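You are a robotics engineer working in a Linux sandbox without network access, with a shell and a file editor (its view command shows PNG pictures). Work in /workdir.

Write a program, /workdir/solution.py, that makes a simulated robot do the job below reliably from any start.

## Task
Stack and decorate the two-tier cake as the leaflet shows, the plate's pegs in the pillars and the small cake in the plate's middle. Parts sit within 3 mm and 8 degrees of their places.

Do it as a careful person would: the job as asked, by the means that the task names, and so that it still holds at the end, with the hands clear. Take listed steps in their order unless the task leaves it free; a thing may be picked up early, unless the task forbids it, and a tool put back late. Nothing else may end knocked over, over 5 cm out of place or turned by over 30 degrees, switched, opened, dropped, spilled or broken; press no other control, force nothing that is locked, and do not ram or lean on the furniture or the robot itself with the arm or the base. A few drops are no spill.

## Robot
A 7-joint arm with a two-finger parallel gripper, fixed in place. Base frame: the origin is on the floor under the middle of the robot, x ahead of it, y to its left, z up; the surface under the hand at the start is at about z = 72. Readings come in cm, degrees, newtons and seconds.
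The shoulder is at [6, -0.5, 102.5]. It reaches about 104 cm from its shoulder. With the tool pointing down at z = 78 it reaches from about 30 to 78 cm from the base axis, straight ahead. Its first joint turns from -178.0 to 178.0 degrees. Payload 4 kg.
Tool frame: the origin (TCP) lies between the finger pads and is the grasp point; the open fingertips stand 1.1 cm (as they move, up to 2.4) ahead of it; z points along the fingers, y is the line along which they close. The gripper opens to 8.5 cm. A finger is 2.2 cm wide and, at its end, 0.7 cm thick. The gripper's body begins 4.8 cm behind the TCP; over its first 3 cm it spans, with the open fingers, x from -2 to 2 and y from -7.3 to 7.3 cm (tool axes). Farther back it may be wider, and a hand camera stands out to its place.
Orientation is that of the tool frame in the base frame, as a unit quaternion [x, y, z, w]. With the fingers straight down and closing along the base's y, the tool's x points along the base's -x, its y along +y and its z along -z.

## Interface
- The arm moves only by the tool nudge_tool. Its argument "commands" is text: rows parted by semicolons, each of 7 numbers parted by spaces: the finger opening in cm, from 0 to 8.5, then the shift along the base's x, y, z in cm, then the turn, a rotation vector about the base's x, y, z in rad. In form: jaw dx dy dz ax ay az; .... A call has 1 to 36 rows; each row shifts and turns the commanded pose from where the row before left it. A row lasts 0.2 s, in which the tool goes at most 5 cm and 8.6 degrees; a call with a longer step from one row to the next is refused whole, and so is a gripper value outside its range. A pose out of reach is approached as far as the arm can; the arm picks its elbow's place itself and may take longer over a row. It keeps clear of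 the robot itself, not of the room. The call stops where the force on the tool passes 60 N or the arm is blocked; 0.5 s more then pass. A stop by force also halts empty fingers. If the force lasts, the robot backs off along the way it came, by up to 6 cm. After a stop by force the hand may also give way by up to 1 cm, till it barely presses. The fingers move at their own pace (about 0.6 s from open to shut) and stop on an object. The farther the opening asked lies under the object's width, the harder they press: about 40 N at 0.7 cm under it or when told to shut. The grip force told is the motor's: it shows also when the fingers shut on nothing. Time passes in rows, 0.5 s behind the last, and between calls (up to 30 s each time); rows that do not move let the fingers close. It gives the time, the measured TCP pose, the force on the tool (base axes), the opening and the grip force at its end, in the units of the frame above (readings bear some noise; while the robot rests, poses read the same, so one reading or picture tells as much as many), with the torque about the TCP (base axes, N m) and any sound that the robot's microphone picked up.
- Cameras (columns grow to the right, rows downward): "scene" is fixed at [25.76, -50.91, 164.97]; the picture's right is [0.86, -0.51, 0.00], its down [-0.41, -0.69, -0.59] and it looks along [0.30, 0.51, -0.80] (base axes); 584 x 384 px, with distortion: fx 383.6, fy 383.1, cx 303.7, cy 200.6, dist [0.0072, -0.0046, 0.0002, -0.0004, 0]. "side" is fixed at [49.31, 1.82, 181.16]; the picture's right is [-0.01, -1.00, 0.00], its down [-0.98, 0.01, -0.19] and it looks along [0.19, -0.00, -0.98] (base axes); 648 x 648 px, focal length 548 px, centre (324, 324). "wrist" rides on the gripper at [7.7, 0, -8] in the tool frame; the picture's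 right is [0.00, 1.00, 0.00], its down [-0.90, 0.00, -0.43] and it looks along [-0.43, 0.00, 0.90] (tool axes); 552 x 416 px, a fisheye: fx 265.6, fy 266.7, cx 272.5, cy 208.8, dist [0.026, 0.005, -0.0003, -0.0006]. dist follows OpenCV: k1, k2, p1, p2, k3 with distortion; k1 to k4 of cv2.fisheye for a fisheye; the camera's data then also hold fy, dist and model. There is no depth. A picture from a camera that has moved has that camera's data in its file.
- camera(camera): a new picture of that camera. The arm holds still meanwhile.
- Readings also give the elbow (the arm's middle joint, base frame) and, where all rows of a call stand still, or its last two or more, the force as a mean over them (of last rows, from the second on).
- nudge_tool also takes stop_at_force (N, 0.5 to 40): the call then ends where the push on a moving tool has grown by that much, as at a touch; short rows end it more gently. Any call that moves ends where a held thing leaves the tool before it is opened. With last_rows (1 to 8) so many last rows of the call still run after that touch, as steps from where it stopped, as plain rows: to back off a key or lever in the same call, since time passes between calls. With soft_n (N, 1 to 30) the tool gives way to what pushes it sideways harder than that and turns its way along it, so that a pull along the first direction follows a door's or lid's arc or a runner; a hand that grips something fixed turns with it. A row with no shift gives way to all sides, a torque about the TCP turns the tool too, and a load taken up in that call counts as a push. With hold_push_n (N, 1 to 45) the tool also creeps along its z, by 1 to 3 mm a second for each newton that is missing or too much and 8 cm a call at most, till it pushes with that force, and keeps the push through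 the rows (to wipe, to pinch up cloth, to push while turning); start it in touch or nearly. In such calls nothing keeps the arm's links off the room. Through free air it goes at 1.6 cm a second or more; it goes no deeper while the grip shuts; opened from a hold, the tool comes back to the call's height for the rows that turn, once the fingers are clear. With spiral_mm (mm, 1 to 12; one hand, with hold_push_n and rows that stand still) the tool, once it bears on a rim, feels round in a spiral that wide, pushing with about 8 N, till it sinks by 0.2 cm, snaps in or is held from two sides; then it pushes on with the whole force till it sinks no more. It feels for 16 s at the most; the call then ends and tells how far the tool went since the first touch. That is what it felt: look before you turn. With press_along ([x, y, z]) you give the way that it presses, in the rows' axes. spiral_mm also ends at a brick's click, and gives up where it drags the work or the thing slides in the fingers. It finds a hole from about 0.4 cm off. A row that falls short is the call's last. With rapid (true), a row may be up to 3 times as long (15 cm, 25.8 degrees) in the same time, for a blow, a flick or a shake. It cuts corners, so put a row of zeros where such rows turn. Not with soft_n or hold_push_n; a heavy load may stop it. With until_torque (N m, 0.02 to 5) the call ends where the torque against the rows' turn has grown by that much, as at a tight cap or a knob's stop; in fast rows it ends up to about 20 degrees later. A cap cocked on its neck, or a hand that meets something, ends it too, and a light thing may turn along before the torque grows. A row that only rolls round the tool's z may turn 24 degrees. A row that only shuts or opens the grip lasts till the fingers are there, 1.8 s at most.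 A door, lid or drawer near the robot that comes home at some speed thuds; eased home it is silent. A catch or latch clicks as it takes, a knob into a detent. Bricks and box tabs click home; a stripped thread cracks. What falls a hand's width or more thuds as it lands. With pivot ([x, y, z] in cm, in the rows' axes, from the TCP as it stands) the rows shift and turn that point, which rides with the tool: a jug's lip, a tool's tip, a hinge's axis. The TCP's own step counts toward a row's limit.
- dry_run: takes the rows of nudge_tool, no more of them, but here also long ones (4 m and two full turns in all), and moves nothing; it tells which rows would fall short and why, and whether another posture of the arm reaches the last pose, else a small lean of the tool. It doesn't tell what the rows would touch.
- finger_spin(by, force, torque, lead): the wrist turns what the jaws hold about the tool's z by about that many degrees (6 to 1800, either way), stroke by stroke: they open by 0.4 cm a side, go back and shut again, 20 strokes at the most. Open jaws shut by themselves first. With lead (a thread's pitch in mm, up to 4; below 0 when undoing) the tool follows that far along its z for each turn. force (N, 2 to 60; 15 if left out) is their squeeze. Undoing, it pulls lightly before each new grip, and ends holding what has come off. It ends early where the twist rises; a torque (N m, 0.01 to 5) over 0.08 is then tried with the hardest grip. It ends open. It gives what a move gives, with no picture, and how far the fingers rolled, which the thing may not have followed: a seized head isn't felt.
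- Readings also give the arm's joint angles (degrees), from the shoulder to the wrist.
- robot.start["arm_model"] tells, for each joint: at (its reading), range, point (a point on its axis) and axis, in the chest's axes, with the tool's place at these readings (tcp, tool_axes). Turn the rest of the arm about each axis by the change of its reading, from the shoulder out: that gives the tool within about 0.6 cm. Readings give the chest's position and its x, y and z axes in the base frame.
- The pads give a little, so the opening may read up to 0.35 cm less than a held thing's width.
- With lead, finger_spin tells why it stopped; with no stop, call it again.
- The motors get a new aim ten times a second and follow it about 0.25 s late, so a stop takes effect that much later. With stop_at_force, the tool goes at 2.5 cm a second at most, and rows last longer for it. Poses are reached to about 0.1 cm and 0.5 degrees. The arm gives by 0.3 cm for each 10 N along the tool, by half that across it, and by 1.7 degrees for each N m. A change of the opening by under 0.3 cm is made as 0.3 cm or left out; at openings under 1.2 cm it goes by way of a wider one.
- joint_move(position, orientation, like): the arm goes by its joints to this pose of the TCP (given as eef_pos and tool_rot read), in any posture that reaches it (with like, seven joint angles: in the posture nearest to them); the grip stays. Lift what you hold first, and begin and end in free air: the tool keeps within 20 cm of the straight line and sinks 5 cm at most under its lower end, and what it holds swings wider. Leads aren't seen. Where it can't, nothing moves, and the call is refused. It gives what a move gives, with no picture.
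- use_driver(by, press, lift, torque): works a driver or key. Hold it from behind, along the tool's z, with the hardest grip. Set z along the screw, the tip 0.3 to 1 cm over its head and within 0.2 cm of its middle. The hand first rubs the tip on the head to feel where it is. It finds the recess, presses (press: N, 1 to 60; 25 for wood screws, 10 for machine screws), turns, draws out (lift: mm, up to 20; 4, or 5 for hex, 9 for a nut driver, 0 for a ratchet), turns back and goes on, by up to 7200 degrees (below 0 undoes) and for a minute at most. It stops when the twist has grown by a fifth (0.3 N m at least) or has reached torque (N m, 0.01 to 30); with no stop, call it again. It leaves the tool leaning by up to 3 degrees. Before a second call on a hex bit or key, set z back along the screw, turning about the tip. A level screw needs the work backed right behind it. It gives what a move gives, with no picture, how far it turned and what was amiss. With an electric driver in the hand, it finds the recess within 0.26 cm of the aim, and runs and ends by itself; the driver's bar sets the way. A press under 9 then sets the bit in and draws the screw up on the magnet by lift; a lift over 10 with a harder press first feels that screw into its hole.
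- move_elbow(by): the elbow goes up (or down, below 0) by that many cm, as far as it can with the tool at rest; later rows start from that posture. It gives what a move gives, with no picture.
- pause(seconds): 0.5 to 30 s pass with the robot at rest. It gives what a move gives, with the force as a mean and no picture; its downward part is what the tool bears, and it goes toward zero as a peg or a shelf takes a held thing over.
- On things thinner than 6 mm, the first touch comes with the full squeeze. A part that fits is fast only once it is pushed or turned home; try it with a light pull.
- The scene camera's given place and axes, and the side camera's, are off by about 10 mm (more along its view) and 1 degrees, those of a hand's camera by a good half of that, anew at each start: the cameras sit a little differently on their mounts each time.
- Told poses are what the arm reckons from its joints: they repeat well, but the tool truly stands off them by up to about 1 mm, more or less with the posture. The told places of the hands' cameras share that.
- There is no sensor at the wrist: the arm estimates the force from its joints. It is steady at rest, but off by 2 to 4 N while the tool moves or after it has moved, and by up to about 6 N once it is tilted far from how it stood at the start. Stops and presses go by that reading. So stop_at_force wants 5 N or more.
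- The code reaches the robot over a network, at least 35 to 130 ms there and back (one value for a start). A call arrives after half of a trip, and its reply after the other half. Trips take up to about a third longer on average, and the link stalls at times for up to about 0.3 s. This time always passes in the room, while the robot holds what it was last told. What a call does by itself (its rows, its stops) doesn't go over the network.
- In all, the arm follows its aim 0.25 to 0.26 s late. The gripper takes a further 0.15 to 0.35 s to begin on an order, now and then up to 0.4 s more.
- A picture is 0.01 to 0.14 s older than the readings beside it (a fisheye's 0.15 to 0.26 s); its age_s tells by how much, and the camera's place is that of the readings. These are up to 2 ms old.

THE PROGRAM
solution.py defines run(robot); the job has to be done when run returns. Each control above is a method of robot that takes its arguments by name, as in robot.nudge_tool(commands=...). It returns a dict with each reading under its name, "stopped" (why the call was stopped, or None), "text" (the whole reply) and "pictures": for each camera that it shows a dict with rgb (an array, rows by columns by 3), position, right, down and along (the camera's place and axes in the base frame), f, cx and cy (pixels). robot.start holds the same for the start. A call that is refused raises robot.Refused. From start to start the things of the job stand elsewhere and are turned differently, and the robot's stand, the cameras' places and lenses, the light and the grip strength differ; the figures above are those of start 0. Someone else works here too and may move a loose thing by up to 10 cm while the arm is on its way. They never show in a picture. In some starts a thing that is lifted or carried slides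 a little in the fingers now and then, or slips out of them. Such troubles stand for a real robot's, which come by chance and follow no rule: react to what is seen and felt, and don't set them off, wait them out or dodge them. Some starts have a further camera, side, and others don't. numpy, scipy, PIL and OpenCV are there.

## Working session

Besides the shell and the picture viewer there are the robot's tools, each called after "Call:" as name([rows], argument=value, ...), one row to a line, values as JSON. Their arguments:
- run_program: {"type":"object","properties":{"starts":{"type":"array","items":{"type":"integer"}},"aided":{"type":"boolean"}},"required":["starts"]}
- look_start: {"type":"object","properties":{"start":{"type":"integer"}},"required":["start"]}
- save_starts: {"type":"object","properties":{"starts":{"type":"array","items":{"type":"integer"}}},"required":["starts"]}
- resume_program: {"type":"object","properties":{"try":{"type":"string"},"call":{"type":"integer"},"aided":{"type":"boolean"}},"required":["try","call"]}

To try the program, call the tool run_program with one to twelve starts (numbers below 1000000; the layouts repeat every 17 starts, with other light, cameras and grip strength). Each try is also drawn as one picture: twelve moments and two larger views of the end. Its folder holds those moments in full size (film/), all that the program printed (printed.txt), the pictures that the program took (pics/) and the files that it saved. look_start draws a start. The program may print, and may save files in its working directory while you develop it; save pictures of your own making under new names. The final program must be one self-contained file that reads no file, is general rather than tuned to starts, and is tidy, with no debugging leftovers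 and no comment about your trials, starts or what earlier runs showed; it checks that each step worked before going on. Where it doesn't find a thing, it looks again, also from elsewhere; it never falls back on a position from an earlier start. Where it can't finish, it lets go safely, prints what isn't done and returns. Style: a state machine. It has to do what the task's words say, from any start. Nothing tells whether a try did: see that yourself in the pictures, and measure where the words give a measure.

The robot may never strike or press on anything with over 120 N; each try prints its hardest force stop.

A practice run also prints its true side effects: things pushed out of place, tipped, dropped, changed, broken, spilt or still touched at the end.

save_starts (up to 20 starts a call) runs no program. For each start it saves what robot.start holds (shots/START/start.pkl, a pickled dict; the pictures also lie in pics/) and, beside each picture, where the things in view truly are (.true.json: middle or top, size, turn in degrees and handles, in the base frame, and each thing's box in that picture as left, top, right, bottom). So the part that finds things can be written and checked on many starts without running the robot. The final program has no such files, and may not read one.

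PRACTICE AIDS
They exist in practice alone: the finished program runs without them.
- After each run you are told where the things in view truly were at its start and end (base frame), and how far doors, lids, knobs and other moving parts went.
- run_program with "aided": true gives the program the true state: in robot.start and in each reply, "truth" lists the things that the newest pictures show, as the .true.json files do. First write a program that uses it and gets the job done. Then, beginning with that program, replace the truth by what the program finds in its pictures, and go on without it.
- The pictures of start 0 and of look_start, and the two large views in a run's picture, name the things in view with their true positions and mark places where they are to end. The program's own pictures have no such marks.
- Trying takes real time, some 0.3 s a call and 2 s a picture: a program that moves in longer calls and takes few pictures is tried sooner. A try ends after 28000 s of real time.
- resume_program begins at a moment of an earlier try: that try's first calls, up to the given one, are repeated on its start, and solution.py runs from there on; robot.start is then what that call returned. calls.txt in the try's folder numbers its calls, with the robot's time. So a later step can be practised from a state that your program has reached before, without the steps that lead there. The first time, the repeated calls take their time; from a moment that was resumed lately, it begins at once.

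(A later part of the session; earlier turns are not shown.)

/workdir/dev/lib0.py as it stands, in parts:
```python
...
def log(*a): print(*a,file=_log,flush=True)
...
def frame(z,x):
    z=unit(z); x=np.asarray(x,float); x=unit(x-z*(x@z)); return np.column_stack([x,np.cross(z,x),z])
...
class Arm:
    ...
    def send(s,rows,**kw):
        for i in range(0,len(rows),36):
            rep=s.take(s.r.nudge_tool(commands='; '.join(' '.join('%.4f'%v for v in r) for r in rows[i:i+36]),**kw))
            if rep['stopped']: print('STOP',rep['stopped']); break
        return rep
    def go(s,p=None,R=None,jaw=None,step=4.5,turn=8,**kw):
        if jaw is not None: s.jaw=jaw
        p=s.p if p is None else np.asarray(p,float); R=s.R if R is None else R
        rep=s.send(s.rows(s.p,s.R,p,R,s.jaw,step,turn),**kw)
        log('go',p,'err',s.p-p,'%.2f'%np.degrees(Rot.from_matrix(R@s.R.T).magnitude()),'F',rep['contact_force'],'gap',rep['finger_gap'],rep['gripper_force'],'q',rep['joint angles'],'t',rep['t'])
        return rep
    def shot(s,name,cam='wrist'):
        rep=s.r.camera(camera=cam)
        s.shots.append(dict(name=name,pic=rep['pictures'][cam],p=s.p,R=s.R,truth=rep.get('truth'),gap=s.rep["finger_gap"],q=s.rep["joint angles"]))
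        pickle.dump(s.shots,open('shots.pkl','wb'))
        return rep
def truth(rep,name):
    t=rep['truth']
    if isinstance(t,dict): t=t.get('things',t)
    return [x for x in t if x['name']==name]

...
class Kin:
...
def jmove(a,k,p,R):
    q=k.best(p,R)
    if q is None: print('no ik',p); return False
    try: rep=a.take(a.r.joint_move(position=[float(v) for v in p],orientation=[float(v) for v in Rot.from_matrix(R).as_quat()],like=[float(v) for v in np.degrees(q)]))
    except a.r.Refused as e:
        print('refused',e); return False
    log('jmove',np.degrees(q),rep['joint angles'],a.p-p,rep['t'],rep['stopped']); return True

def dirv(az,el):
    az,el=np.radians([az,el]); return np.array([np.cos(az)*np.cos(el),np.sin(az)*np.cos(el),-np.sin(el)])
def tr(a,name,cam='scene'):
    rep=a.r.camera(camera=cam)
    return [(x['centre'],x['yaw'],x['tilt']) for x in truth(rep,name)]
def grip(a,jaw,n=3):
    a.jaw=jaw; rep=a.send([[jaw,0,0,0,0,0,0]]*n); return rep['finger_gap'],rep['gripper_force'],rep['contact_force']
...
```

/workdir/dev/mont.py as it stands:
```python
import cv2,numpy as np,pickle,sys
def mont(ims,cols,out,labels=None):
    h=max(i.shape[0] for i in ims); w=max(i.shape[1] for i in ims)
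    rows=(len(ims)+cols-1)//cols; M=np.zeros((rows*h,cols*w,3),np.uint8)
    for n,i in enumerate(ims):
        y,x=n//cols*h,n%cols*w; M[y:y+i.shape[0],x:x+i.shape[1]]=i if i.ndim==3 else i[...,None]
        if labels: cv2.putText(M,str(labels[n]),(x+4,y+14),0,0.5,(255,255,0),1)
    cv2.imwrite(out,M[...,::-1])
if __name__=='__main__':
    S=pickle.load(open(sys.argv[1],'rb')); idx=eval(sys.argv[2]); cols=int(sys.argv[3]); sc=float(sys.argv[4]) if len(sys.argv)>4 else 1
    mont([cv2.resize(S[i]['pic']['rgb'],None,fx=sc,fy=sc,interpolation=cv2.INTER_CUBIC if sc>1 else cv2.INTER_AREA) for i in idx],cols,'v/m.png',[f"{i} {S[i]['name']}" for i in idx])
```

Call:
run_program(starts=[14,10], aided=true)

```text
start 14: the program ran to its end; ended at 55 s after 54 calls; force stops 0; side effects: none; picture: runs/020_start14/film.png
truly, at the start (base frame, cm): large iced cake middle [51.9, -7.7, 76.8], turned -90.0 degrees; cake pillar middle [62.5, 7.8, 74.1], turned 138.0 degrees; cake pillar middle [64.3, 17.9, 77.2], turned -90.0 degrees; cake pillar middle [59.3, 26.7, 74.0], turned -177.0 degrees; cake pillar middle [59.8, 19.0, 74.1], turned -28.0 degrees; sugar rose middle [52.0, -33.4, 75.3], turned 98.0 degrees; separator plate middle [42.9, 18.3, 73.7], turned 124.0 degrees; small iced cake middle [40.4, -37.2, 75.6], turned -153.0 degrees; sugar wreath middle [59.2, -31.4, 73.6], turned -45.0 degrees; heart topper middle [64.0, -22.1, 76.9], turned -90.0 degrees; green prep board middle [53.4, -7.7, 73.6], turned -90.0 degrees; two-tier cake leaflet middle [88.6, -1.9, 100.6], turned -90.0 degrees
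truly, at the end (base frame, cm): large iced cake middle [52.2, -7.5, 76.8], turned -89.0 degrees; cake pillar middle [62.7, 8.0, 74.1], turned 138.0 degrees; cake pillar middle [64.4, 18.1, 77.2], turned -89.0 degrees; cake pillar middle [59.2, 26.9, 74.0], turned -176.0 degrees; cake pillar middle [60.1, 19.1, 74.1], turned -28.0 degrees; sugar rose middle [53.1, -32.9, 74.3], turned 106.0 degrees; separator plate middle [43.0, 18.4, 73.7], turned 124.0 degrees; small iced cake middle [45.4, -31.3, 75.6], turned -160.0 degrees; sugar wreath middle [59.5, -31.3, 73.6], turned -45.0 degrees; heart topper middle [64.4, -21.9, 76.9], turned -89.0 degrees; green prep board middle [53.8, -7.5, 73.6], turned -89.0 degrees; sugared doughnut middle [52.8, -66.9, 88.8]; cooking apple middle [47.1, -62.4, 66.6], turned -8.0 degrees; sugared doughnut middle [62.0, -67.1, 88.8]; cooking apple middle [58.5, -61.7, 66.6], turned 2.0 degrees; pasta roller crank middle [85.3, -34.5, 92.8], turned to -0.0 degrees (shut 0.0, open 360.0)
truly, parts that move: cooking apple basket slides from 0 (shut) to 250 (open) mm: 0 at the start, 0 to 0 on the way, 0 at the end; pasta roller crank turns from 0 (shut) to 360 (open) degrees: -0 at the start, -0 to -0 on the way, -0 at the end

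start 10: the program ran to its end; ended at 61 s after 54 calls; force stops 0; side effects: cake upper is still touched; picture: runs/020_start10/film.png
truly, at the start (base frame, cm): large iced cake middle [61.5, -0.2, 76.8], turned 172.0 degrees; cake pillar middle [62.2, 31.4, 77.2], turned -89.0 degrees; cake pillar middle [54.9, 18.7, 74.1], turned 32.0 degrees; cake pillar middle [66.5, 19.1, 74.1], turned -22.0 degrees; cake pillar middle [58.8, 26.2, 74.1], turned -111.0 degrees; sugar rose middle [48.1, -16.5, 75.3], turned -34.0 degrees; separator plate middle [42.8, 24.5, 73.7], turned -48.0 degrees; small iced cake middle [45.6, -30.3, 75.6], turned -98.0 degrees; sugar wreath middle [40.1, -18.9, 73.6], turned 88.0 degrees; heart topper middle [61.9, -24.9, 73.7], turned -23.0 degrees; green prep board middle [53.5, -0.4, 73.6], turned -89.0 degrees
truly, at the end (base frame, cm): large iced cake middle [61.6, 0.2, 76.8], turned 172.0 degrees; cake pillar middle [62.3, 31.8, 77.2], turned -89.0 degrees; cake pillar middle [55.1, 19.1, 74.1], turned 32.0 degrees; cake pillar middle [66.7, 19.5, 74.1], turned -22.0 degrees; cake pillar middle [58.9, 26.6, 74.1], turned -111.0 degrees; sugar rose middle [48.8, 1.3, 74.8], turned -3.0 degrees; separator plate middle [42.9, 24.9, 73.7], turned -48.0 degrees; small iced cake middle [48.0, -25.1, 87.7], turned -104.0 degrees; sugar wreath middle [40.2, -18.5, 73.6], turned 88.0 degrees; heart topper middle [62.1, -24.5, 73.7], turned -23.0 degrees; green prep board middle [53.6, 0.1, 73.6], turned -89.0 degrees; sugared doughnut middle [52.8, -56.9, 88.8]; sugared doughnut middle [62.0, -57.1, 88.8]; cooking apple middle [47.1, -52.4, 66.6], turned -8.0 degrees; cooking apple middle [58.5, -51.7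, 66.6], turned 2.0 degrees; pasta roller crank middle [85.3, -24.5, 92.8], turned to -0.0 degrees (shut 0.0, open 360.0)
truly, parts that move: pasta roller crank turns from 0 (shut) to 360 (open) degrees: -0 at the start, -0 to -0 on the way, -0 at the end; cooking apple basket slides from 0 (shut) to 250 (open) mm: 0 at the start, 0 to 0 on the way, 0 at the end
```

```bash
cd /workdir && for R in $(ls -d runs/* | tail -2); do echo $R; grep '@' $R/log.txt | sed 's/np.float64//' | cut -c1-200; done; python3 dev/mont.py $R/shots.pkl "range(0,3)" 3 1
```

```text
runs/020_start10
@ ((1.57), ([49.7, -21.6, 75.6], -97.0, 0), 8.55, 0.5, [0.4, -1.2, 0.0])
@ 0 ((1.5), ([49.9, -21.2, 75.6], -97.0, 0), 8.55, 0.4, [0.7, -0.8, -0.2])
@ 0.5 ((1.59), ([50.1, -20.8, 75.7], -97.0, 1), 8.55, 0.7, [0.3, -2.8, -1.4])
@ 1 ((1.58), ([50.3, -20.7, 75.8], -98.0, 1), 8.55, 0.9, [-3.6, -7.8, 0.7])
@ 1.5 ((1.31), ([50.6, -20.3, 75.8], -97.0, 1), 8.55, 1.0, [-3.2, -10.5, 1.9])
@ 2 ((0.27), ([50.3, -20.2, 75.7], -98.0, 0), 8.55, 0.8, [-2.0, -7.1, 1.5])
@ 2.5 ((-0.03), ([50.2, -20.2, 75.7], -100.0, 0), 8.55, 0.6, [-1.8, -5.5, -1.4])
@ 3 ((-0.63), ([50.2, -20.3, 75.7], -103.0, 0), 8.55, 1.0, [-4.0, -3.5, 0.6])
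@ back ((-0.66), ([50.2, -20.6, 75.6], -104.0, 0), 8.55, 0.7, [-0.6, 2.0, -0.2])
@ hold ((-0.7), ([50.2, -20.7, 75.6], -104.0, 0), 7.99, 6.3, [-0.5, 1.0, 0.3])
@ lifted ((-0.68), ([50.1, -20.6, 78.5], -104.0, 0), 7.99, 5.0, [0.4, -0.6, -2.2])
@ ((-0.64), ([50.2, -20.6, 78.6], -104.0, 0), 7.99, 5.0, [0.4, -0.6, -2.2])
@ carried ((-0.61), ([48.1, -25.1, 78.6], -104.0, 0), 7.99, 5.4, [1.3, 0.5, -1.9])
@ set ((-0.7), ([48.1, -25.1, 75.6], -105.0, 0), 8.55, 2.4, [-0.1, -0.8, 0.0])
@ up 0.5 ((-0.73), ([48.0, -25.2, 76.2], -104.0, 0), 8.53, 1.8, [-0.6, 0.3, -3.0])
@ up 1 ((-0.74), ([48.0, -25.2, 76.7], -104.0, 0), 8.53, 2.0, [-0.4, 0.0, -2.3])
@ up 1.5 ((-0.66), ([48.1, -25.1, 77.2], -104.0, 0), 8.53, 1.7, [-0.8, 0.0, -2.5])
@ up 2 ((-0.68), ([48.0, -25.1, 77.7], -104.0, 1), 8.53, 1.5, [-1.7, -0.1, -1.7])
@ up 2.5 ((-0.71), ([48.0, -25.2, 78.2], -104.0, 0), 8.53, 1.5, [-1.6, -1.0, -2.0])
@ up 3 ((-0.74), ([48.0, -25.1, 78.7], -104.0, 0), 8.53, 1.8, [-1.4, -1.7, -2.4])
@ up 4 ((-0.77), ([48.0, -25.2, 79.7], -104.0, 0), 8.53, 1.9, [-0.3, -1.1, -3.9])
runs/020_start14
@ ((1.3), ([47.9, -28.1, 75.6], -151.0, 0), 8.53, 0.7, [-3.1, -1.0, 0.7])
@ 0 ((1.33), ([48.3, -27.8, 75.6], -152.0, 0), 8.57, 0.9, [-1.8, -1.0, 0.0])
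@ 0.5 ((1.31), ([48.5, -27.3, 75.6], -151.0, 0), 8.57, 1.0, [-0.7, -1.0, -0.6])
@ 1 ((1.31), ([48.8, -27.1, 75.7], -152.0, 0), 8.57, 1.3, [-4.7, -5.6, 1.1])
@ 1.5 ((1.09), ([48.9, -27.0, 75.6], -153.0, 0), 8.57, 1.0, [-7.0, -4.5, 2.1])
@ 2 ((0.8), ([49.0, -26.6, 75.7], -157.0, 0), 8.57, 0.8, [-8.9, -5.4, 4.0])
@ 2.5 ((0.11), ([49.2, -26.6, 75.7], -163.0, 0), 8.53, 0.8, [-7.2, -3.6, 1.2])
@ 3 ((-0.62), ([49.2, -27.0, 75.7], -163.0, 0), 8.57, 1.4, [-5.2, -4.4, 1.5])
@ back ((-0.73), ([48.9, -27.3, 75.6], -164.0, 0), 8.57, 0.6, [-0.3, -0.9, -0.1])
@ hold ((-0.81), ([48.9, -27.4, 75.6], -164.0, 0), 8.02, 0.1, [0.3, -0.4, 0.9])
@ lifted ((-0.77), ([48.8, -27.3, 78.6], -164.0, 1), 7.89, 3.6, [-1.4, -1.0, -0.4])
@ ((-0.77), ([48.8, -27.3, 78.6], -164.0, 1), 7.89, 3.6, [-1.4, -1.0, -0.4])
@ carried ((-0.75), ([45.7, -31.1, 78.5], -163.0, 1), 7.89, 2.5, [1.2, 1.3, -2.1])
@ set ((-0.78), ([45.7, -31.3, 75.6], -163.0, 0), 8.57, 0.5, [0.8, -1.9, 1.0])
@ up 0.5 ((-0.74), ([45.6, -31.1, 75.9], -163.0, 0), 8.57, 1.1, [-0.9, -0.4, -2.1])
@ up 1 ((-0.7), ([45.7, -31.1, 76.0], -163.0, 1), 8.57, 0.5, [-0.3, 0.1, -1.9])
@ up 1.5 ((-0.76), ([45.7, -31.1, 76.2], -163.0, 0), 8.57, 0.6, [-0.3, -0.3, -0.1])
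@ up 2 ((-0.72), ([45.6, -31.1, 76.4], -163.0, 0), 8.57, 0.8, [0.3, -1.4, -2.6])
@ up 2.5 ((-0.75), ([45.7, -31.1, 76.6], -163.0, 1), 8.57, 0.6, [-2.4, 0.2, -2.3])
@ up 3 ((-0.72), ([45.7, -31.2, 76.8], -163.0, 0), 8.57, 1.0, [-1.2, -0.7, -2.1])
@ up 4 ((-0.79), ([45.7, -31.1, 77.3], -163.0, 0), 8.57, 0.8, [-2.1, -1.9, -3.0])
```

View /workdir/v/m.png

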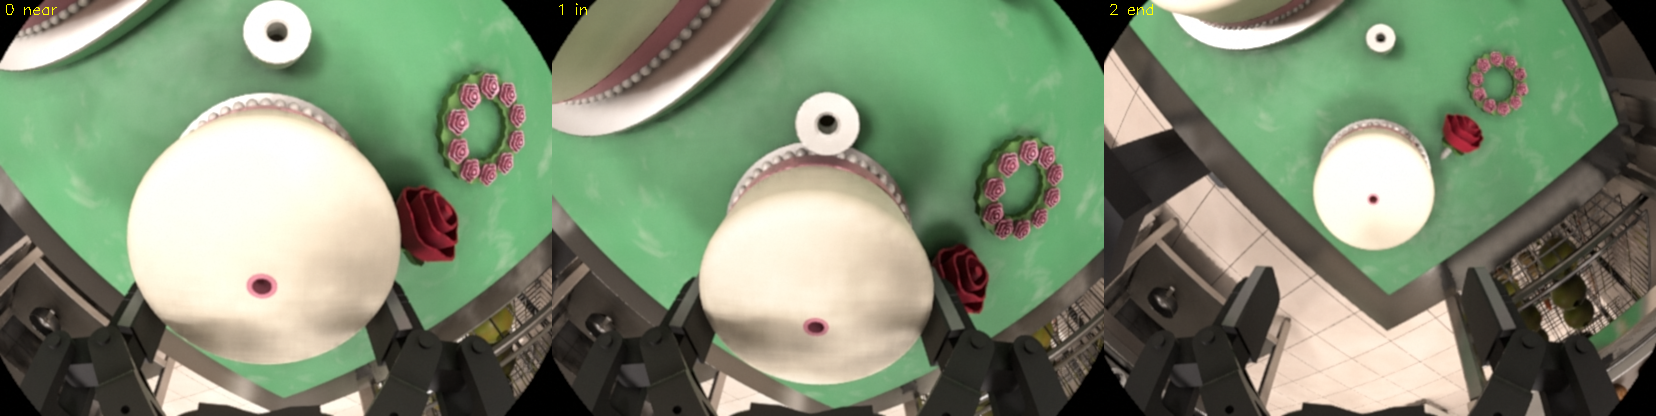

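```bash
cd /workdir && cat > dev/e1.py <<'E'
def run(robot):
    a=Arm(robot); k=Kin(robot.start); N='small iced cake'
    rep=robot.camera(camera='side'); c=np.array(truth(rep,N)[0]['centre'])
    gs=[]
    for n in range(5):
        a.send([[0.0,0,0,0.03,0,0,0]]); g1=a.rep['finger_gap']; grip(a,0,1); a.send([[8.5,0,0,-0.03,0,0,0]]); gs.append((g1,a.rep['finger_gap'])); grip(a,8.5,1)
    log('@ delay',gs)
    az=70 if c[0]<42 else 10 if c[0]<50 else 200
    h=dirv(az,0); Z=78.6
    def E():
        t=tr(a,N,'wrist'); return round((np.array(t[0][0])-a.p)@h-1.1,2),t[0],a.rep['finger_gap'],a.rep['gripper_force'],a.rep['contact_force']
    D=frame([0,0,-1],h)
    jmove(a,k,[*c[:2],100],D)
    p0=np.array([c[0],c[1],Z])-3.1*h
    a.go(p0-2*h+[0,0,6],D); a.go(p0-2*h,D); a.go(p0,D,step=0.3); log('@',E())
    a.go(p0+1*h,D,step=0.25); log('@ push',E())
    for n in range(1,4):
        a.go(p0+(1+n*0.8)*h-[0,0,n*1.1],D,step=0.25); log('@ diag',E())
    a.shot('in')
    p=a.p.copy()
    a.go(p+1.5*h,D,step=1.5); log('@ jab',E())
    a.go(p-3*h,D,step=0.5); log('@ out',E())
    a.go(a.p+[0,0,8]); a.shot('end')
E
cat dev/lib0.py dev/e1.py > solution.py
```

```text
(no output)
```

Call:
run_program(starts=[14,10,5], aided=true)

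```text
start 14: the program ran to its end; ended at 46 s after 41 calls; force stops 0; side effects: none; picture: runs/021_start14/film.png
truly, at the start (base frame, cm): large iced cake middle [51.9, -7.7, 76.8], turned -90.0 degrees; cake pillar middle [62.5, 7.8, 74.1], turned 138.0 degrees; cake pillar middle [64.3, 17.9, 77.2], turned -90.0 degrees; cake pillar middle [59.3, 26.7, 74.0], turned -177.0 degrees; cake pillar middle [59.8, 19.0, 74.1], turned -28.0 degrees; sugar rose middle [52.0, -33.4, 75.3], turned 98.0 degrees; separator plate middle [42.9, 18.3, 73.7], turned 124.0 degrees; small iced cake middle [40.4, -37.2, 75.6], turned -153.0 degrees; sugar wreath middle [59.2, -31.4, 73.6], turned -45.0 degrees; heart topper middle [64.0, -22.1, 76.9], turned -90.0 degrees; green prep board middle [53.4, -7.7, 73.6], turned -90.0 degrees; two-tier cake leaflet middle [88.6, -1.9, 100.6], turned -90.0 degrees
truly, at the end (base frame, cm): large iced cake middle [51.9, -7.7, 76.8], turned -90.0 degrees; cake pillar middle [62.5, 7.8, 74.1], turned 138.0 degrees; cake pillar middle [64.3, 17.9, 77.2], turned -90.0 degrees; cake pillar middle [59.1, 26.7, 74.0], turned -176.0 degrees; cake pillar middle [59.8, 19.0, 74.1], turned -28.0 degrees; sugar rose middle [52.0, -33.4, 75.3], turned 98.0 degrees; separator plate middle [42.9, 18.3, 73.7], turned 124.0 degrees; small iced cake middle [42.1, -32.5, 75.6], turned -149.0 degrees; sugar wreath middle [59.2, -31.4, 73.6], turned -45.0 degrees; heart topper middle [64.0, -22.1, 76.9], turned -90.0 degrees; cooking apple middle [47.1, -62.4, 66.6], turned -8.0 degrees; sugared doughnut middle [52.8, -66.9, 88.8]; cooking apple middle [58.5, -61.7, 66.6], turned 2.0 degrees; sugared doughnut middle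 [62.0, -67.1, 88.8]; green prep board middle [53.4, -7.7, 73.6], turned -90.0 degrees; cooking apple middle [47.9, -71.7, 66.6], turned -29.0 degrees
truly, parts that move: cooking apple basket slides from 0 (shut) to 250 (open) mm: 0 at the start, 0 to 0 on the way, 0 at the end

start 10: the program ran to its end; ended at 51 s after 41 calls; force stops 0; side effects: none; picture: runs/021_start10/film.png
truly, at the start (base frame, cm): large iced cake middle [61.5, -0.2, 76.8], turned 172.0 degrees; cake pillar middle [62.2, 31.4, 77.2], turned -89.0 degrees; cake pillar middle [54.9, 18.7, 74.1], turned 32.0 degrees; cake pillar middle [66.5, 19.1, 74.1], turned -22.0 degrees; cake pillar middle [58.8, 26.2, 74.1], turned -111.0 degrees; sugar rose middle [48.1, -16.5, 75.3], turned -34.0 degrees; separator plate middle [42.8, 24.5, 73.7], turned -48.0 degrees; small iced cake middle [45.6, -30.3, 75.6], turned -98.0 degrees; sugar wreath middle [40.1, -18.9, 73.6], turned 88.0 degrees; heart topper middle [61.9, -24.9, 73.7], turned -23.0 degrees; green prep board middle [53.5, -0.4, 73.6], turned -89.0 degrees
truly, at the end (base frame, cm): large iced cake middle [61.5, -0.2, 76.8], turned 172.0 degrees; cake pillar middle [62.2, 31.4, 77.2], turned -89.0 degrees; cake pillar middle [54.9, 18.7, 74.1], turned 32.0 degrees; cake pillar middle [66.6, 19.1, 74.1], turned -22.0 degrees; cake pillar middle [58.8, 26.2, 74.1], turned -111.0 degrees; sugar rose middle [48.1, -16.5, 75.3], turned -34.0 degrees; separator plate middle [42.8, 24.5, 73.7], turned -48.0 degrees; small iced cake middle [50.5, -29.5, 75.6], turned -98.0 degrees; sugar wreath middle [40.1, -18.9, 73.6], turned 88.0 degrees; heart topper middle [61.9, -24.9, 73.7], turned -23.0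 degrees; cooking apple middle [47.1, -52.4, 66.6], turned -8.0 degrees; sugared doughnut middle [52.8, -56.9, 88.8]; cooking apple middle [58.5, -51.7, 66.6], turned 2.0 degrees; sugared doughnut middle [62.0, -57.1, 88.8]; green prep board middle [53.5, -0.4, 73.6], turned -89.0 degrees; cooking apple middle [47.9, -61.7, 66.6], turned -29.0 degrees
truly, parts that move: pasta roller crank turns from 0 (shut) to 360 (open) degrees: -0 at the start, -0 to -0 on the way, -0 at the end; cooking apple basket slides from 0 (shut) to 250 (open) mm: 0 at the start, 0 to 0 on the way, 0 at the end

start 5: the program ran to its end; ended at 42 s after 41 calls; force stops 0; side effects: none; picture: runs/021_start5/film.png
truly, at the start (base frame, cm): large iced cake middle [59.2, -6.0, 76.8], turned 175.0 degrees; cake pillar middle [76.7, -9.0, 74.1], turned -99.0 degrees; cake pillar middle [74.1, 25.0, 74.1], turned 15.0 degrees; cake pillar middle [78.1, -2.4, 74.1], turned -122.0 degrees; cake pillar middle [62.9, -17.4, 74.1], turned 128.0 degrees; sugar rose middle [68.9, -37.2, 75.3], turned 10.0 degrees; separator plate middle [57.4, 16.3, 73.7], turned -136.0 degrees; small iced cake middle [55.4, -32.7, 75.6], turned -154.0 degrees; sugar wreath middle [76.3, -36.3, 73.6], turned -56.0 degrees; heart topper middle [75.1, -23.0, 73.7], turned -115.0 degrees
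truly, at the end (base frame, cm): large iced cake middle [59.2, -6.0, 76.8], turned 175.0 degrees; cake pillar middle [76.7, -9.0, 74.1], turned -99.0 degrees; cake pillar middle [74.1, 25.0, 74.1], turned 15.0 degrees; cake pillar middle [78.1, -2.4, 74.1], turned -122.0 degrees; cake pillar middle [62.9, -17.4, 74.1], turned 128.0 degrees; sugar rose middle [68.9, -37.2, 75.3], turned 10.0 degrees; separator plate middle [57.4, 16.3, 73.7], turned -136.0 degrees; small iced cake middle [50.8, -34.4, 75.6], turned -158.0 degrees; sugar wreath middle [76.3, -36.3, 73.6], turned -56.0 degrees; heart topper middle [75.1, -23.0, 73.7], turned -115.0 degrees; green prep board middle [67.7, -6.6, 73.6], turned -93.0 degrees; cooking apple middle [62.1, -57.4, 66.6], turned -8.0 degrees; sugared doughnut middle [67.8, -61.9, 88.8]; cooking apple middle [73.5, -56.7, 66.6], turned 2.0 degrees; sugared doughnut middle [77.0, -62.1, 88.8]; cooking apple middle [62.9, -66.8, 66.6], turned -29.0 degrees
truly, parts that move: cooking apple basket slides from 0 (shut) to 250 (open) mm: 0 at the start, 0 to 0 on the way, 0 at the end
```

```bash
cd /workdir && for R in $(ls -d runs/* | tail -3); do echo $R; grep '@' $R/log.txt | sed 's/np.float64//' | cut -c1-200; done
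```

```text
runs/021_start10
@ delay [(0.0, 8.53), (0.0, 8.48), (0.0, 8.48), (0.0, 8.53), (0.0, 8.48)]
@ ((2.12), ([45.8, -30.3, 75.6], -98.0, 0), 8.48, 0.0, [-0.7, 0.8, -1.2])
@ push ((2.11), ([46.7, -30.0, 75.6], -98.0, 0), 8.53, 0.6, [-1.0, 0.4, -0.1])
@ diag ((2.06), ([47.4, -30.0, 75.6], -98.0, 0), 8.53, 2.1, [0.0, -1.4, 2.0])
@ diag ((2.02), ([48.2, -29.8, 75.6], -97.0, 0), 8.53, 1.1, [-1.0, 0.3, 2.8])
@ diag ((2.04), ([49.0, -29.7, 75.6], -97.0, 0), 8.53, 0.9, [-0.9, 0.2, 0.7])
@ jab ((2.06), ([50.5, -29.5, 75.6], -98.0, 0), 8.53, 1.2, [-1.4, -0.7, -0.2])
@ out ((6.5), ([50.5, -29.5, 75.6], -98.0, 0), 8.48, 0.1, [0.6, 0.2, 0.9])
runs/021_start14
@ delay [(0.0, 8.47), (0.0, 8.53), (0.0, 8.53), (0.0, 8.53), (0.0, 8.53)]
@ ((2.2), ([40.5, -37.1, 75.6], -153.0, 0), 8.53, 0.9, [-1.6, -1.4, 0.5])
@ push ((2.11), ([40.8, -36.1, 75.6], -152.0, 0), 8.53, 0.5, [-1.6, -3.7, 1.5])
@ diag ((2.1), ([41.1, -35.5, 75.6], -151.0, 0), 8.53, 1.0, [-1.1, -2.6, 3.1])
@ diag ((2.12), ([41.3, -34.6, 75.6], -150.0, 0), 8.53, 1.4, [-2.8, -1.8, 2.3])
@ diag ((2.08), ([41.6, -34.0, 75.6], -150.0, 0), 8.53, 1.7, [-1.7, -1.6, 2.1])
@ jab ((2.08), ([42.1, -32.5, 75.6], -149.0, 0), 8.53, 0.2, [-1.1, -0.7, 1.5])
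@ out ((6.73), ([42.1, -32.5, 75.6], -149.0, 0), 8.53, 0.0, [-1.4, 0.1, 1.8])
runs/021_start5
@ delay [(0.0, 8.53), (0.0, 8.53), (0.0, 8.53), (0.0, 8.53), (0.0, 8.53)]
@ ((2.05), ([55.4, -32.7, 75.6], -153.0, 0), 8.53, 0.4, [1.3, 1.6, -0.8])
@ push ((2.02), ([54.4, -33.1, 75.6], -154.0, 0), 8.53, 0.1, [1.4, 1.7, -0.1])
@ diag ((2.0), ([53.7, -33.3, 75.6], -155.0, 0), 8.53, 0.7, [2.1, 0.2, 1.6])
@ diag ((2.01), ([53.0, -33.6, 75.6], -156.0, 0), 8.53, 0.2, [1.8, 0.9, 2.9])
@ diag ((2.08), ([52.1, -33.9, 75.6], -157.0, 0), 8.53, 0.3, [2.2, 0.2, 2.3])
@ jab ((1.96), ([50.8, -34.4, 75.6], -158.0, 0), 8.53, 0.1, [2.1, 2.2, -1.3])
@ out ((6.55), ([50.8, -34.4, 75.6], -158.0, 0), 8.53, 0.0, [0.5, 0.2, 0.6])
```

```bash
mkdir -p /workdir/src && cd /workdir && cat > src/10_geometry.py <<'E'
"""Stack and decorate the two-tier cake with one arm and its wrist camera.

The job is a state machine (class Job). Lengths are in cm, in the robot's base frame
unless a frame is named. A part's own frame has its origin in the middle of its foot
and its z along its upright axis.
"""
import itertools
import math

import cv2
import numpy as np
from scipy.optimize import least_squares
from scipy.spatial.transform import Rotation


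class Setback(Exception):
    """A step did not work out; the state machine looks again and retries it."""


# ---------------------------------------------------------------------- geometry

EX, EY, UP = np.eye(3)


def norm(v):
    return np.linalg.norm(v, axis=-1)


def unit(v):
    v = np.asarray(v, float)
    return v / np.maximum(norm(v), 1e-12)[..., None]


def level(v):
    """The horizontal part of a vector."""
    return np.asarray(v, float) * [1, 1, 0]


def heading(azimuth, dip=0.0):
    """The direction at an azimuth, dipping below the horizontal (degrees)."""
    a, d = math.radians(azimuth), math.radians(dip)
    return np.array([math.cos(a) * math.cos(d), math.sin(a) * math.cos(d), -math.sin(d)])


def azimuth_of(v):
    return math.degrees(math.atan2(v[1], v[0]))


def wrap(angle, period=360.0):
    return (angle + period / 2) % period - period / 2


def angle_between(a, b):
    return math.degrees(math.acos(np.clip(unit(a) @ unit(b), -1, 1)))


def spin(axis, degrees):
    return Rotation.from_rotvec(unit(axis) * math.radians(degrees)).as_matrix()


def axes(z, x):
    """The rotation with this z axis whose x axis comes nearest to x."""
    z = unit(z)
    x = unit(x - z * np.dot(x, z))
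    return np.column_stack([x, np.cross(z, x), z])


def circle(radius, z=0.0, count=48):
    a = np.arange(count) * 2 * np.pi / count
    return np.column_stack([radius * np.cos(a), radius * np.sin(a), np.full(count, float(z))])


class Pose:
    """A rigid frame; calling it maps points from that frame to its parent."""

    def __init__(self, p=(0, 0, 0), R=np.eye(3)):
        self.p, self.R = np.array(p, float), np.array(R, float)
        self.x, self.y, self.z = self.R.T

    def __call__(self, points):
        return np.asarray(points, float) @ self.R.T + self.p

    def __mul__(self, other):
        return Pose(self(other.p), self.R @ other.R)

    def inverse(self):
        return Pose(-self.p @ self.R, self.R.T)

    def moved(self, shift):
        return Pose(self.p + shift, self.R)

    def turned(self, rotation, about):
        return Pose(rotation @ (self.p - about) + about, rotation @ self.R)

    def turn_to(self, other):
        """The rotation vector that takes this frame's axes to the other's."""
        return Rotation.from_matrix(other.R @ self.R.T).as_rotvec()

    def towards(self, other, share):
        turn = Rotation.from_rotvec(share * self.turn_to(other)).as_matrix()
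        return Pose(self.p + share * (other.p - self.p), turn @ self.R)


def upright(p, yaw=0.0):
    return Pose(p, spin(UP, yaw))


# A solid is a function that gives the distance of points from its surface.

def box(pose, low, high):
    middle, half = np.add(high, low) / 2, np.subtract(high, low) / 2
    local = pose.inverse()

    def distance(points):
        d = np.abs(local(points) - middle) - half
        return norm(np.maximum(d, 0)) + np.minimum(d.max(-1), 0)
    return distance


def cylinder(pose, radius, low, high):
    local = pose.inverse()

    def distance(points):
        q = local(points)
        side = np.hypot(q[..., 0], q[..., 1]) - radius
        end = np.abs(q[..., 2] - (low + high) / 2) - (high - low) / 2
        return np.hypot(np.maximum(side, 0), np.maximum(end, 0)) + np.minimum(np.maximum(side, end), 0)
    return distance


def clearance(solids, centres, radii):
    """The least distance between the solids and each set of balls."""
    return np.min([(solid(centres) - radii).min(-1) for solid in solids], axis=0)

E
cat > src/20_arm.py <<'E'

# ---------------------------------------------------------------------- the arm

JAW_OPEN = 8.5
PAD_HALF_WIDTH = 1.1
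PAD_THICKNESS = 0.75
CAMERA_SEAT = np.array([7.7, 0.0, -8.0])


def fingertip(gap):
    """How far the fingertips stand ahead of the TCP at an opening."""
    return math.sqrt(5.75 ** 2 - (gap / 2 - 0.57) ** 2) - 3.3


def finger_balls(gap):
    """Balls (x, y, z, radius; tool frame) that fill both fingers."""
    tip, y = fingertip(gap), gap / 2
    balls = [(x, y + out, tip, 0.0) for x in (-1.1, 1.1) for out in (0, PAD_THICKNESS)]
    balls += [(x, y + 0.38, tip - back, 0.38) for x in (-0.75, 0, 0.75) for back in (0.38, 1.1, 1.9, 2.7, 3.4)]
    elbow = 5.2 + 0.15 * gap
    for x in (-0.7, 0.7):
        balls += [(x, y + 1.0, tip - 3.0, 0.6), (x, y + 1.6, tip - 4.2, 0.8), (x, y + 2.4, tip - 5.1, 0.7),
                  (x, (y + 2.4 + elbow) / 2, (tip - 11.9) / 2, 0.8), (x, elbow, -6.8, 0.8), (x, 4.6, -8.4, 0.9),
                  (1.8 * x, y + 0.9, tip - 4.6, 0.6), (1.8 * x, y / 2 + 1.1, (tip - 10.6) / 2, 0.6)]
    balls = np.array(balls)
    return np.vstack([balls, balls * [1, -1, 1, 1]])


def hand_balls(gap):
    """Balls that fill the fingers, the palm, the camera and the wrist."""
    palm = [(0, y, -6.8, 2.0) for y in (-2, 0, 2)] + [(0, 0, z, 4.0) for z in (-11.5, -14)]
    camera = [(7.7, y, -9, 2.2) for y in (-1, 1)] + [(5, 0, -11, 2.0)]
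    wrist = [(0, 0, z, 4.8) for z in np.arange(-18, -32, -3.25)]
    return np.vstack([finger_balls(gap), palm, camera, wrist])


def hand_clearance(solids, poses, balls):
    """For each tool pose, the clearance of balls that ride with the tool."""
    p, R = np.array([pose.p for pose in poses]), np.array([pose.R for pose in poses])
    return clearance(solids, balls[:, :3] @ R.transpose(0, 2, 1) + p[:, None], balls[:, 3])


class Kinematics:
    """Forward and inverse kinematics of the shoulder-elbow-wrist arm (radians)."""

    def __init__(self, start):
        model, chest = start['arm_model'], np.array(start['chest position'], float)
        self.zero, self.limits = np.radians(model['at']), np.radians(model['range'])
        self.points, self.axes = np.array(model['point']) + chest, unit(model['axis'])
        self.tool = Pose(np.array(model['tcp']) + chest, Rotation.from_quat(start['tool_rot']).as_matrix())
        self.shoulder = np.append(self.points[0, :2], self.points[1, 2])
        self.lengths = norm(np.diff([*self.points[1::2], self.tool.p], axis=0))

    def forward(self, q):
        """Tool positions and rotations, joint points and joint axes for rows of joint angles."""
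        R, t = np.tile(np.eye(3), (len(q), 1, 1)), np.zeros((len(q), 3))
        points, joint_axes = [], []
        for point, axis, angle in zip(self.points, self.axes, (q - self.zero).T):
            points.append(R @ point + t)
            joint_axes.append(R @ axis)
            R = R @ Rotation.from_rotvec(angle[:, None] * axis).as_matrix()
            t = points[-1] - R @ point
        return R @ self.tool.p + t, R @ self.tool.R, np.stack(points, 1), np.stack(joint_axes, 1)

    def pose(self, q):
        p, R = self.forward(q[None])[:2]
        return Pose(p[0], R[0])

    def postures(self, poses):
        """Rough joint angles [pose, variant] for some elbow swivels and both wrist flips, and their strain."""
        p, R = np.array([pose.p for pose in poses]), np.array([pose.R for pose in poses])
        upper, fore, hand = self.lengths
        reach = p - hand * R[:, :, 2] - self.shoulder
        span, along = norm(reach), unit(reach)
        rise = unit(UP - along * along[:, 2:])
        lead = (span ** 2 + upper ** 2 - fore ** 2) / (2 * span)
        bulge = np.sqrt(np.maximum(upper ** 2 - lead ** 2, 0))
        angles, strains = [], []
        for swivel in np.radians([0, -20, 20, -40, 40]):
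            elbow = along * lead[:, None] + bulge[:, None] * (math.cos(swivel) * rise
                                                              + math.sin(swivel) * np.cross(along, rise))
            q1 = np.arctan2(elbow[:, 1], elbow[:, 0])
            q2 = np.arccos(np.clip(elbow[:, 2] / upper, -1, 1))
            link = Rotation.from_euler('ZY', np.column_stack([q1, q2]))
            forearm = link.inv().apply(unit(reach - elbow))
            q3, q4 = np.arctan2(forearm[:, 1], forearm[:, 0]), np.arccos(np.clip(forearm[:, 2], -1, 1))
            link = link * Rotation.from_euler('ZY', np.column_stack([q3, q4]))
            W = link.inv().as_matrix() @ (R * [-1, -1, 1])
            for flip in (1, -1):
                q5 = np.arctan2(flip * W[:, 1, 2], flip * W[:, 0, 2])
                q6 = flip * np.arccos(np.clip(W[:, 2, 2], -1, 1))
                q7 = np.arctan2(flip * W[:, 2, 1], -flip * W[:, 2, 0])
                q = np.column_stack([q1, q2, -q3, q4, -q5, q6, -q7])
                room = np.degrees(np.minimum(q - self.limits[:, 0], self.limits[:, 1] - q))
                room[:, 5] = np.minimum(room[:, 5], np.degrees(np.abs(q6)) - 8)
                strain = (np.maximum(1 - room / [30, 30, 30, 20, 50, 15, 40], 0) ** 2).sum(1)
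                strain += 1.5 * swivel ** 2 + 0.1 * q5 ** 2 + 0.02 * q7 ** 2
                angles.append(q)
                strains.append(np.where((room.min(1) > 2) & (span < upper + fore - 0.2), strain, np.inf))
        return np.stack(angles, 1), np.stack(strains, 1)

    def exact(self, q, pose):
        """The joint angles next to q that put the tool at the pose."""
        for _ in range(8):
            p, R, points, joint_axes = (value[0] for value in self.forward(q[None]))
            error = np.append(pose.p - p, 30 * Pose(p, R).turn_to(pose))
            jacobian = np.vstack([np.cross(joint_axes, p - points).T, 30 * joint_axes.T])
            q = q + jacobian.T @ np.linalg.solve(jacobian @ jacobian.T + 3 * np.eye(6), error)
        return q

    def body(self, q, balls):
        """Centres and radii of the balls on the tool and along the forearm, for rows of joint angles."""
        p, R, points, _ = self.forward(q)
        share = np.linspace(0, 1, 7)[:, None]
        forearm = points[:, 3, None] * (1 - share) + points[:, 5, None] * share
        centres = np.concatenate([balls[:, :3] @ R.transpose(0, 2, 1) + p[:, None], forearm], 1)
        return centres, np.append(balls[:, 3], np.full(len(share), 5.5))


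class Arm:
    """Moves the tool and keeps the latest readings."""

    def __init__(self, robot):
        self.robot = robot
        self.kinematics = Kinematics(robot.start)
        self.jaw = JAW_OPEN
        self.load = np.zeros((0, 4))
        self._read(robot.start)
        self.aim = self.pose

    def _read(self, reply):
        self.pose = Pose(reply['eef_pos'], Rotation.from_quat(reply['tool_rot']).as_matrix())
        self.q = np.radians(reply['joint angles'])
        self.gap, self.squeeze = reply['finger_gap'], reply['gripper_force']
        self.force = np.array(reply['contact_force'], float)
        self.stopped = reply['stopped']

    def balls(self):
        return np.vstack([hand_balls(self.gap), self.load])

    def rows(self, rows, **options):
        """Run rows of (opening, shift, turn) in one call."""
        text = '; '.join(' '.join(f'{value:.4f}' for value in (jaw, *shift, *turn)) for jaw, shift, turn in rows)
        self._read(self.robot.nudge_tool(commands=text, **options))
        for self.jaw, shift, turn in rows:
            self.aim = Pose(self.aim.p + shift, Rotation.from_rotvec(turn).as_matrix() @ self.aim.R)
        if self.stopped or not self.is_at(self.aim, 0.6, 3):
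            self.aim = self.pose

    def is_at(self, pose, within, degrees):
        return norm(pose.p - self.pose.p) < within and np.degrees(norm(self.pose.turn_to(pose))) < degrees

    def set_jaw(self, opening):
        self.rows([(min(max(opening, 0.0), JAW_OPEN), np.zeros(3), np.zeros(3))])

    def _stride(self, goal, speed, **options):
        shift, turn = goal.p - self.aim.p, self.aim.turn_to(goal)
        count = max(1, math.ceil(max(norm(shift) / (0.2 * speed), np.degrees(norm(turn)) / min(8, 0.8 * speed))))
        self.rows([(self.jaw, shift / count, turn / count)] * min(count, 36), **options)
        return count <= 36

    def line(self, goal, speed=20.0):
        """Move straight to a pose at a speed in cm/s."""
        misses = 0
        while misses < 3:
            if self._stride(goal, speed) and self.is_at(goal, 0.45, 2):
                return
            if self.stopped and 'held thing' not in self.stopped:
                break
            misses += self.aim is self.pose
        raise Setback(f'the tool did not get to its goal ({self.stopped or "out of reach"})')

    def trim(self, goal):
        """Take out what the tool stands off a pose that it has just been sent to."""
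        for _ in range(2):
            if not self.is_at(goal, 0.05, 0.3):
                self.rows([(self.jaw, goal.p - self.pose.p, self.pose.turn_to(goal))])

    def feel(self, goal, speed=0.8, force=5.0):
        """Move slowly to a pose; True if something was touched on the way."""
        while not (self._stride(goal, speed, stop_at_force=force) or self.stopped):
            pass
        return bool(self.stopped)

    def strain(self, poses, solids):
        """For each pose the strain of the easiest posture that keeps the forearm clear, and that posture."""
        q, strain = self.kinematics.postures(poses)
        able = np.isfinite(strain)
        if able.any():
            clear = clearance(solids, *self.kinematics.body(q[able], np.zeros((0, 4))))
            strain[able] += np.where(clear > 0.5, np.maximum(1 - clear / 5, 0), np.inf)
        best = strain.argmin(1)
        index = np.arange(len(poses))
        return strain[index, best], q[index, best]

    def travel(self, goal, solids):
        """Go to a pose in free air, by the joints, on the lowest way that is clear."""
        strain, rough = self.strain([goal], solids)
        if not np.isfinite(strain[0]):
            raise Setback('a pose is out of reach')
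        last = self.kinematics.exact(rough[0], goal)
        ways = [[self.q, last]]
        for rise, pull in sorted(itertools.product((4, 8, 13, 19, 26), (0, 8, 16)), key=sum):
            height = max(self.pose.p[2], goal.p[2]) + rise
            over = [self.kinematics.exact(q, pose.moved(UP * (height - pose.p[2]) - pull * unit(level(pose.p))))
                    for q, pose in ((self.q, self.pose), (last, goal))]
            ways.append([self.q, *over, last])
        way = next((way for way in ways if self._is_clear(way, solids)), None)
        if way is None:
            raise Setback('there is no clear way to a pose')
        for start, end in zip(way, way[1:]):
            self._swing(start, end, goal if end is last else self.kinematics.pose(end))
        self.line(goal)

    def _is_clear(self, way, solids):
        q = np.vstack([np.linspace(a, b, 2 + int(np.abs(b - a).max() / 0.04)) for a, b in zip(way, way[1:])])
        limits = self.kinematics.limits
        if (np.array(way[1:]) < limits[:, 0]).any() or (np.array(way[1:]) > limits[:, 1]).any():
            return False
        centres, radii = self.kinematics.body(q, self.balls())
        clear = clearance(solids, centres, radii)
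        wanted = np.minimum(2.5, np.minimum(*(clear[end] - 0.3 + 0.3 * norm(centres - centres[end]).max(1)
                                              for end in (0, -1))))
        return bool((clear >= wanted).all())

    def _swing(self, start, end, pose, depth=0):
        """Go by the joints from one posture to the next, in halves where the robot would take a detour."""
        track = self.kinematics.forward(np.linspace(start, end, 9))[0]
        direct = (norm(track - np.linspace(track[0], track[-1], 9)).max() < 14
                  and track[:, 2].min() > min(track[0, 2], track[-1, 2]) - 3)
        if direct:
            try:
                self._read(self.robot.joint_move(position=pose.p.tolist(), like=np.degrees(end).tolist(),
                                                 orientation=Rotation.from_matrix(pose.R).as_quat().tolist()))
                self.aim = self.pose
            except self.robot.Refused:
                direct = False
        if not direct:
            if depth >= 3:
                raise Setback('the arm refuses a move')
            middle = (start + end) / 2
            self._swing(start, middle, self.kinematics.pose(middle), depth + 1)
            self._swing(middle, end, pose, depth + 1)
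        elif not self.is_at(pose, 2.0, 6):
            raise Setback(f'the arm stopped on its way ({self.stopped})')

E
cat > dev/t_kin.py <<'E'
import pickle
exec(open('src/10_geometry.py').read()); exec(open('src/20_arm.py').read())
np.set_printoptions(precision=2,suppress=True,linewidth=200)
s=pickle.load(open('shots/0/start.pkl','rb')); k=Kinematics(s); print(k.lengths,k.shoulder,[fingertip(g) for g in (0,2,4,8.5)])
for P in (Pose([50,10,80],axes(-UP,EX)),Pose([38.7,24.7,84],axes(heading(-56),heading(34))),Pose([79,0,75.5],axes(-UP,-EX)),Pose([60,-5,85],axes(heading(60,20),UP))):
    q,st=k.postures([P]); b=st[0].argmin(); print(st[0],np.degrees(q[0,b])); print(k.pose(q[0,b]).p-P.p,np.degrees(k.pose(q[0,b]).turn_to(P))); e=k.exact(q[0,b],P); print(np.degrees(e),k.pose(e).p-P.p)
E
python3 dev/t_kin.py; grep -h "^go" runs/016_start14/log.txt | sed 's/.* q //' | head -12
```

```text
[42.08 31.44 30.95] [  6.01   0.02 102.48] [2.4216780755299405, 2.4338991968816472, 2.269344665218701, 1.1181557238286661]
[0.    inf 0.21 1.9  0.22 1.26 0.82 1.48 0.83 1.33] [ 12.78  37.76   0.   104.28  -0.    37.95 -12.78]
[-0.04  0.13  0.01] [-0.02 -0.01  0.04]
[ 12.62  37.77  -0.   104.28   0.04  37.94 -12.61] [-0.  0.  0.]
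[0.13 0.58 0.26 0.93  inf  inf 0.77 1.84  inf  inf] [ 73.01  75.38   0.    82.34  53.15 103.8  -72.34]
[-0.12  0.   -0.01] [-0.03  0.01  0.01]
[ 72.91  75.4    0.05  82.27  53.27 103.78 -72.22] [0. 0. 0.]
[ inf  inf  inf 1.68  inf 1.68  inf 1.65  inf 1.65] [  -3.46   82.82  -40.31   12.44 -140.03  -87.65   -4.56]
[-0.12 -0.24  0.82] [0.02 0.   0.04]
[  -2.97   83.82  -40.25   11.37 -140.    -87.48   -4.31] [-0.  0. -0.]
[0.54 0.34 0.85 0.46 0.52 0.62 1.62 1.12 0.89 1.39] [-37.44  59.28  -0.    95.27 105.41 -75.14 -26.16]
[ 0.02  0.09 -0.01] [-0.01 -0.04  0.  ]
[-37.53  59.29   0.03  95.21 105.48 -75.22 -26.14] [0. 0. 0.]
[75.1, 62.9, 0.4, 85.4, 40.5, 80.8, -65.9] t 13.7
[71.8, 61.7, 2.1, 92.5, 43.6, 74.0, -67.4] t 14.8
[71.8, 64.5, 2.3, 91.1, 43.4, 73.0, -68.5] t 20.4
[71.8, 64.0, 2.4, 91.6, 43.5, 72.4, -69.0] t 21.2
[71.1, 63.8, 3.0, 93.5, 44.6, 71.0, -69.0] t 23.0
[70.8, 63.8, 3.2, 93.9, 45.0, 70.5, -69.1] t 24.1
[70.4, 63.6, 3.2, 94.1, 45.1, 70.3, -68.5] t 25.3
[70.4, 63.6, 3.5, 94.6, 45.5, 69.7, -69.2] t 26.4
[73.4, 66.4, 5.3, 91.4, 44.9, 76.7, -69.2] t 29.7
[76.4, 69.9, 7.6, 87.3, 44.8, 85.3, -68.0] t 32.0
[79.9, 75.1, 11.8, 82.8, 46.3, 97.0, -65.8] t 34.0
[80.7, 62.7, 13.2, 88.6, 48.9, 100.4, -60.2] t 46.1
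```

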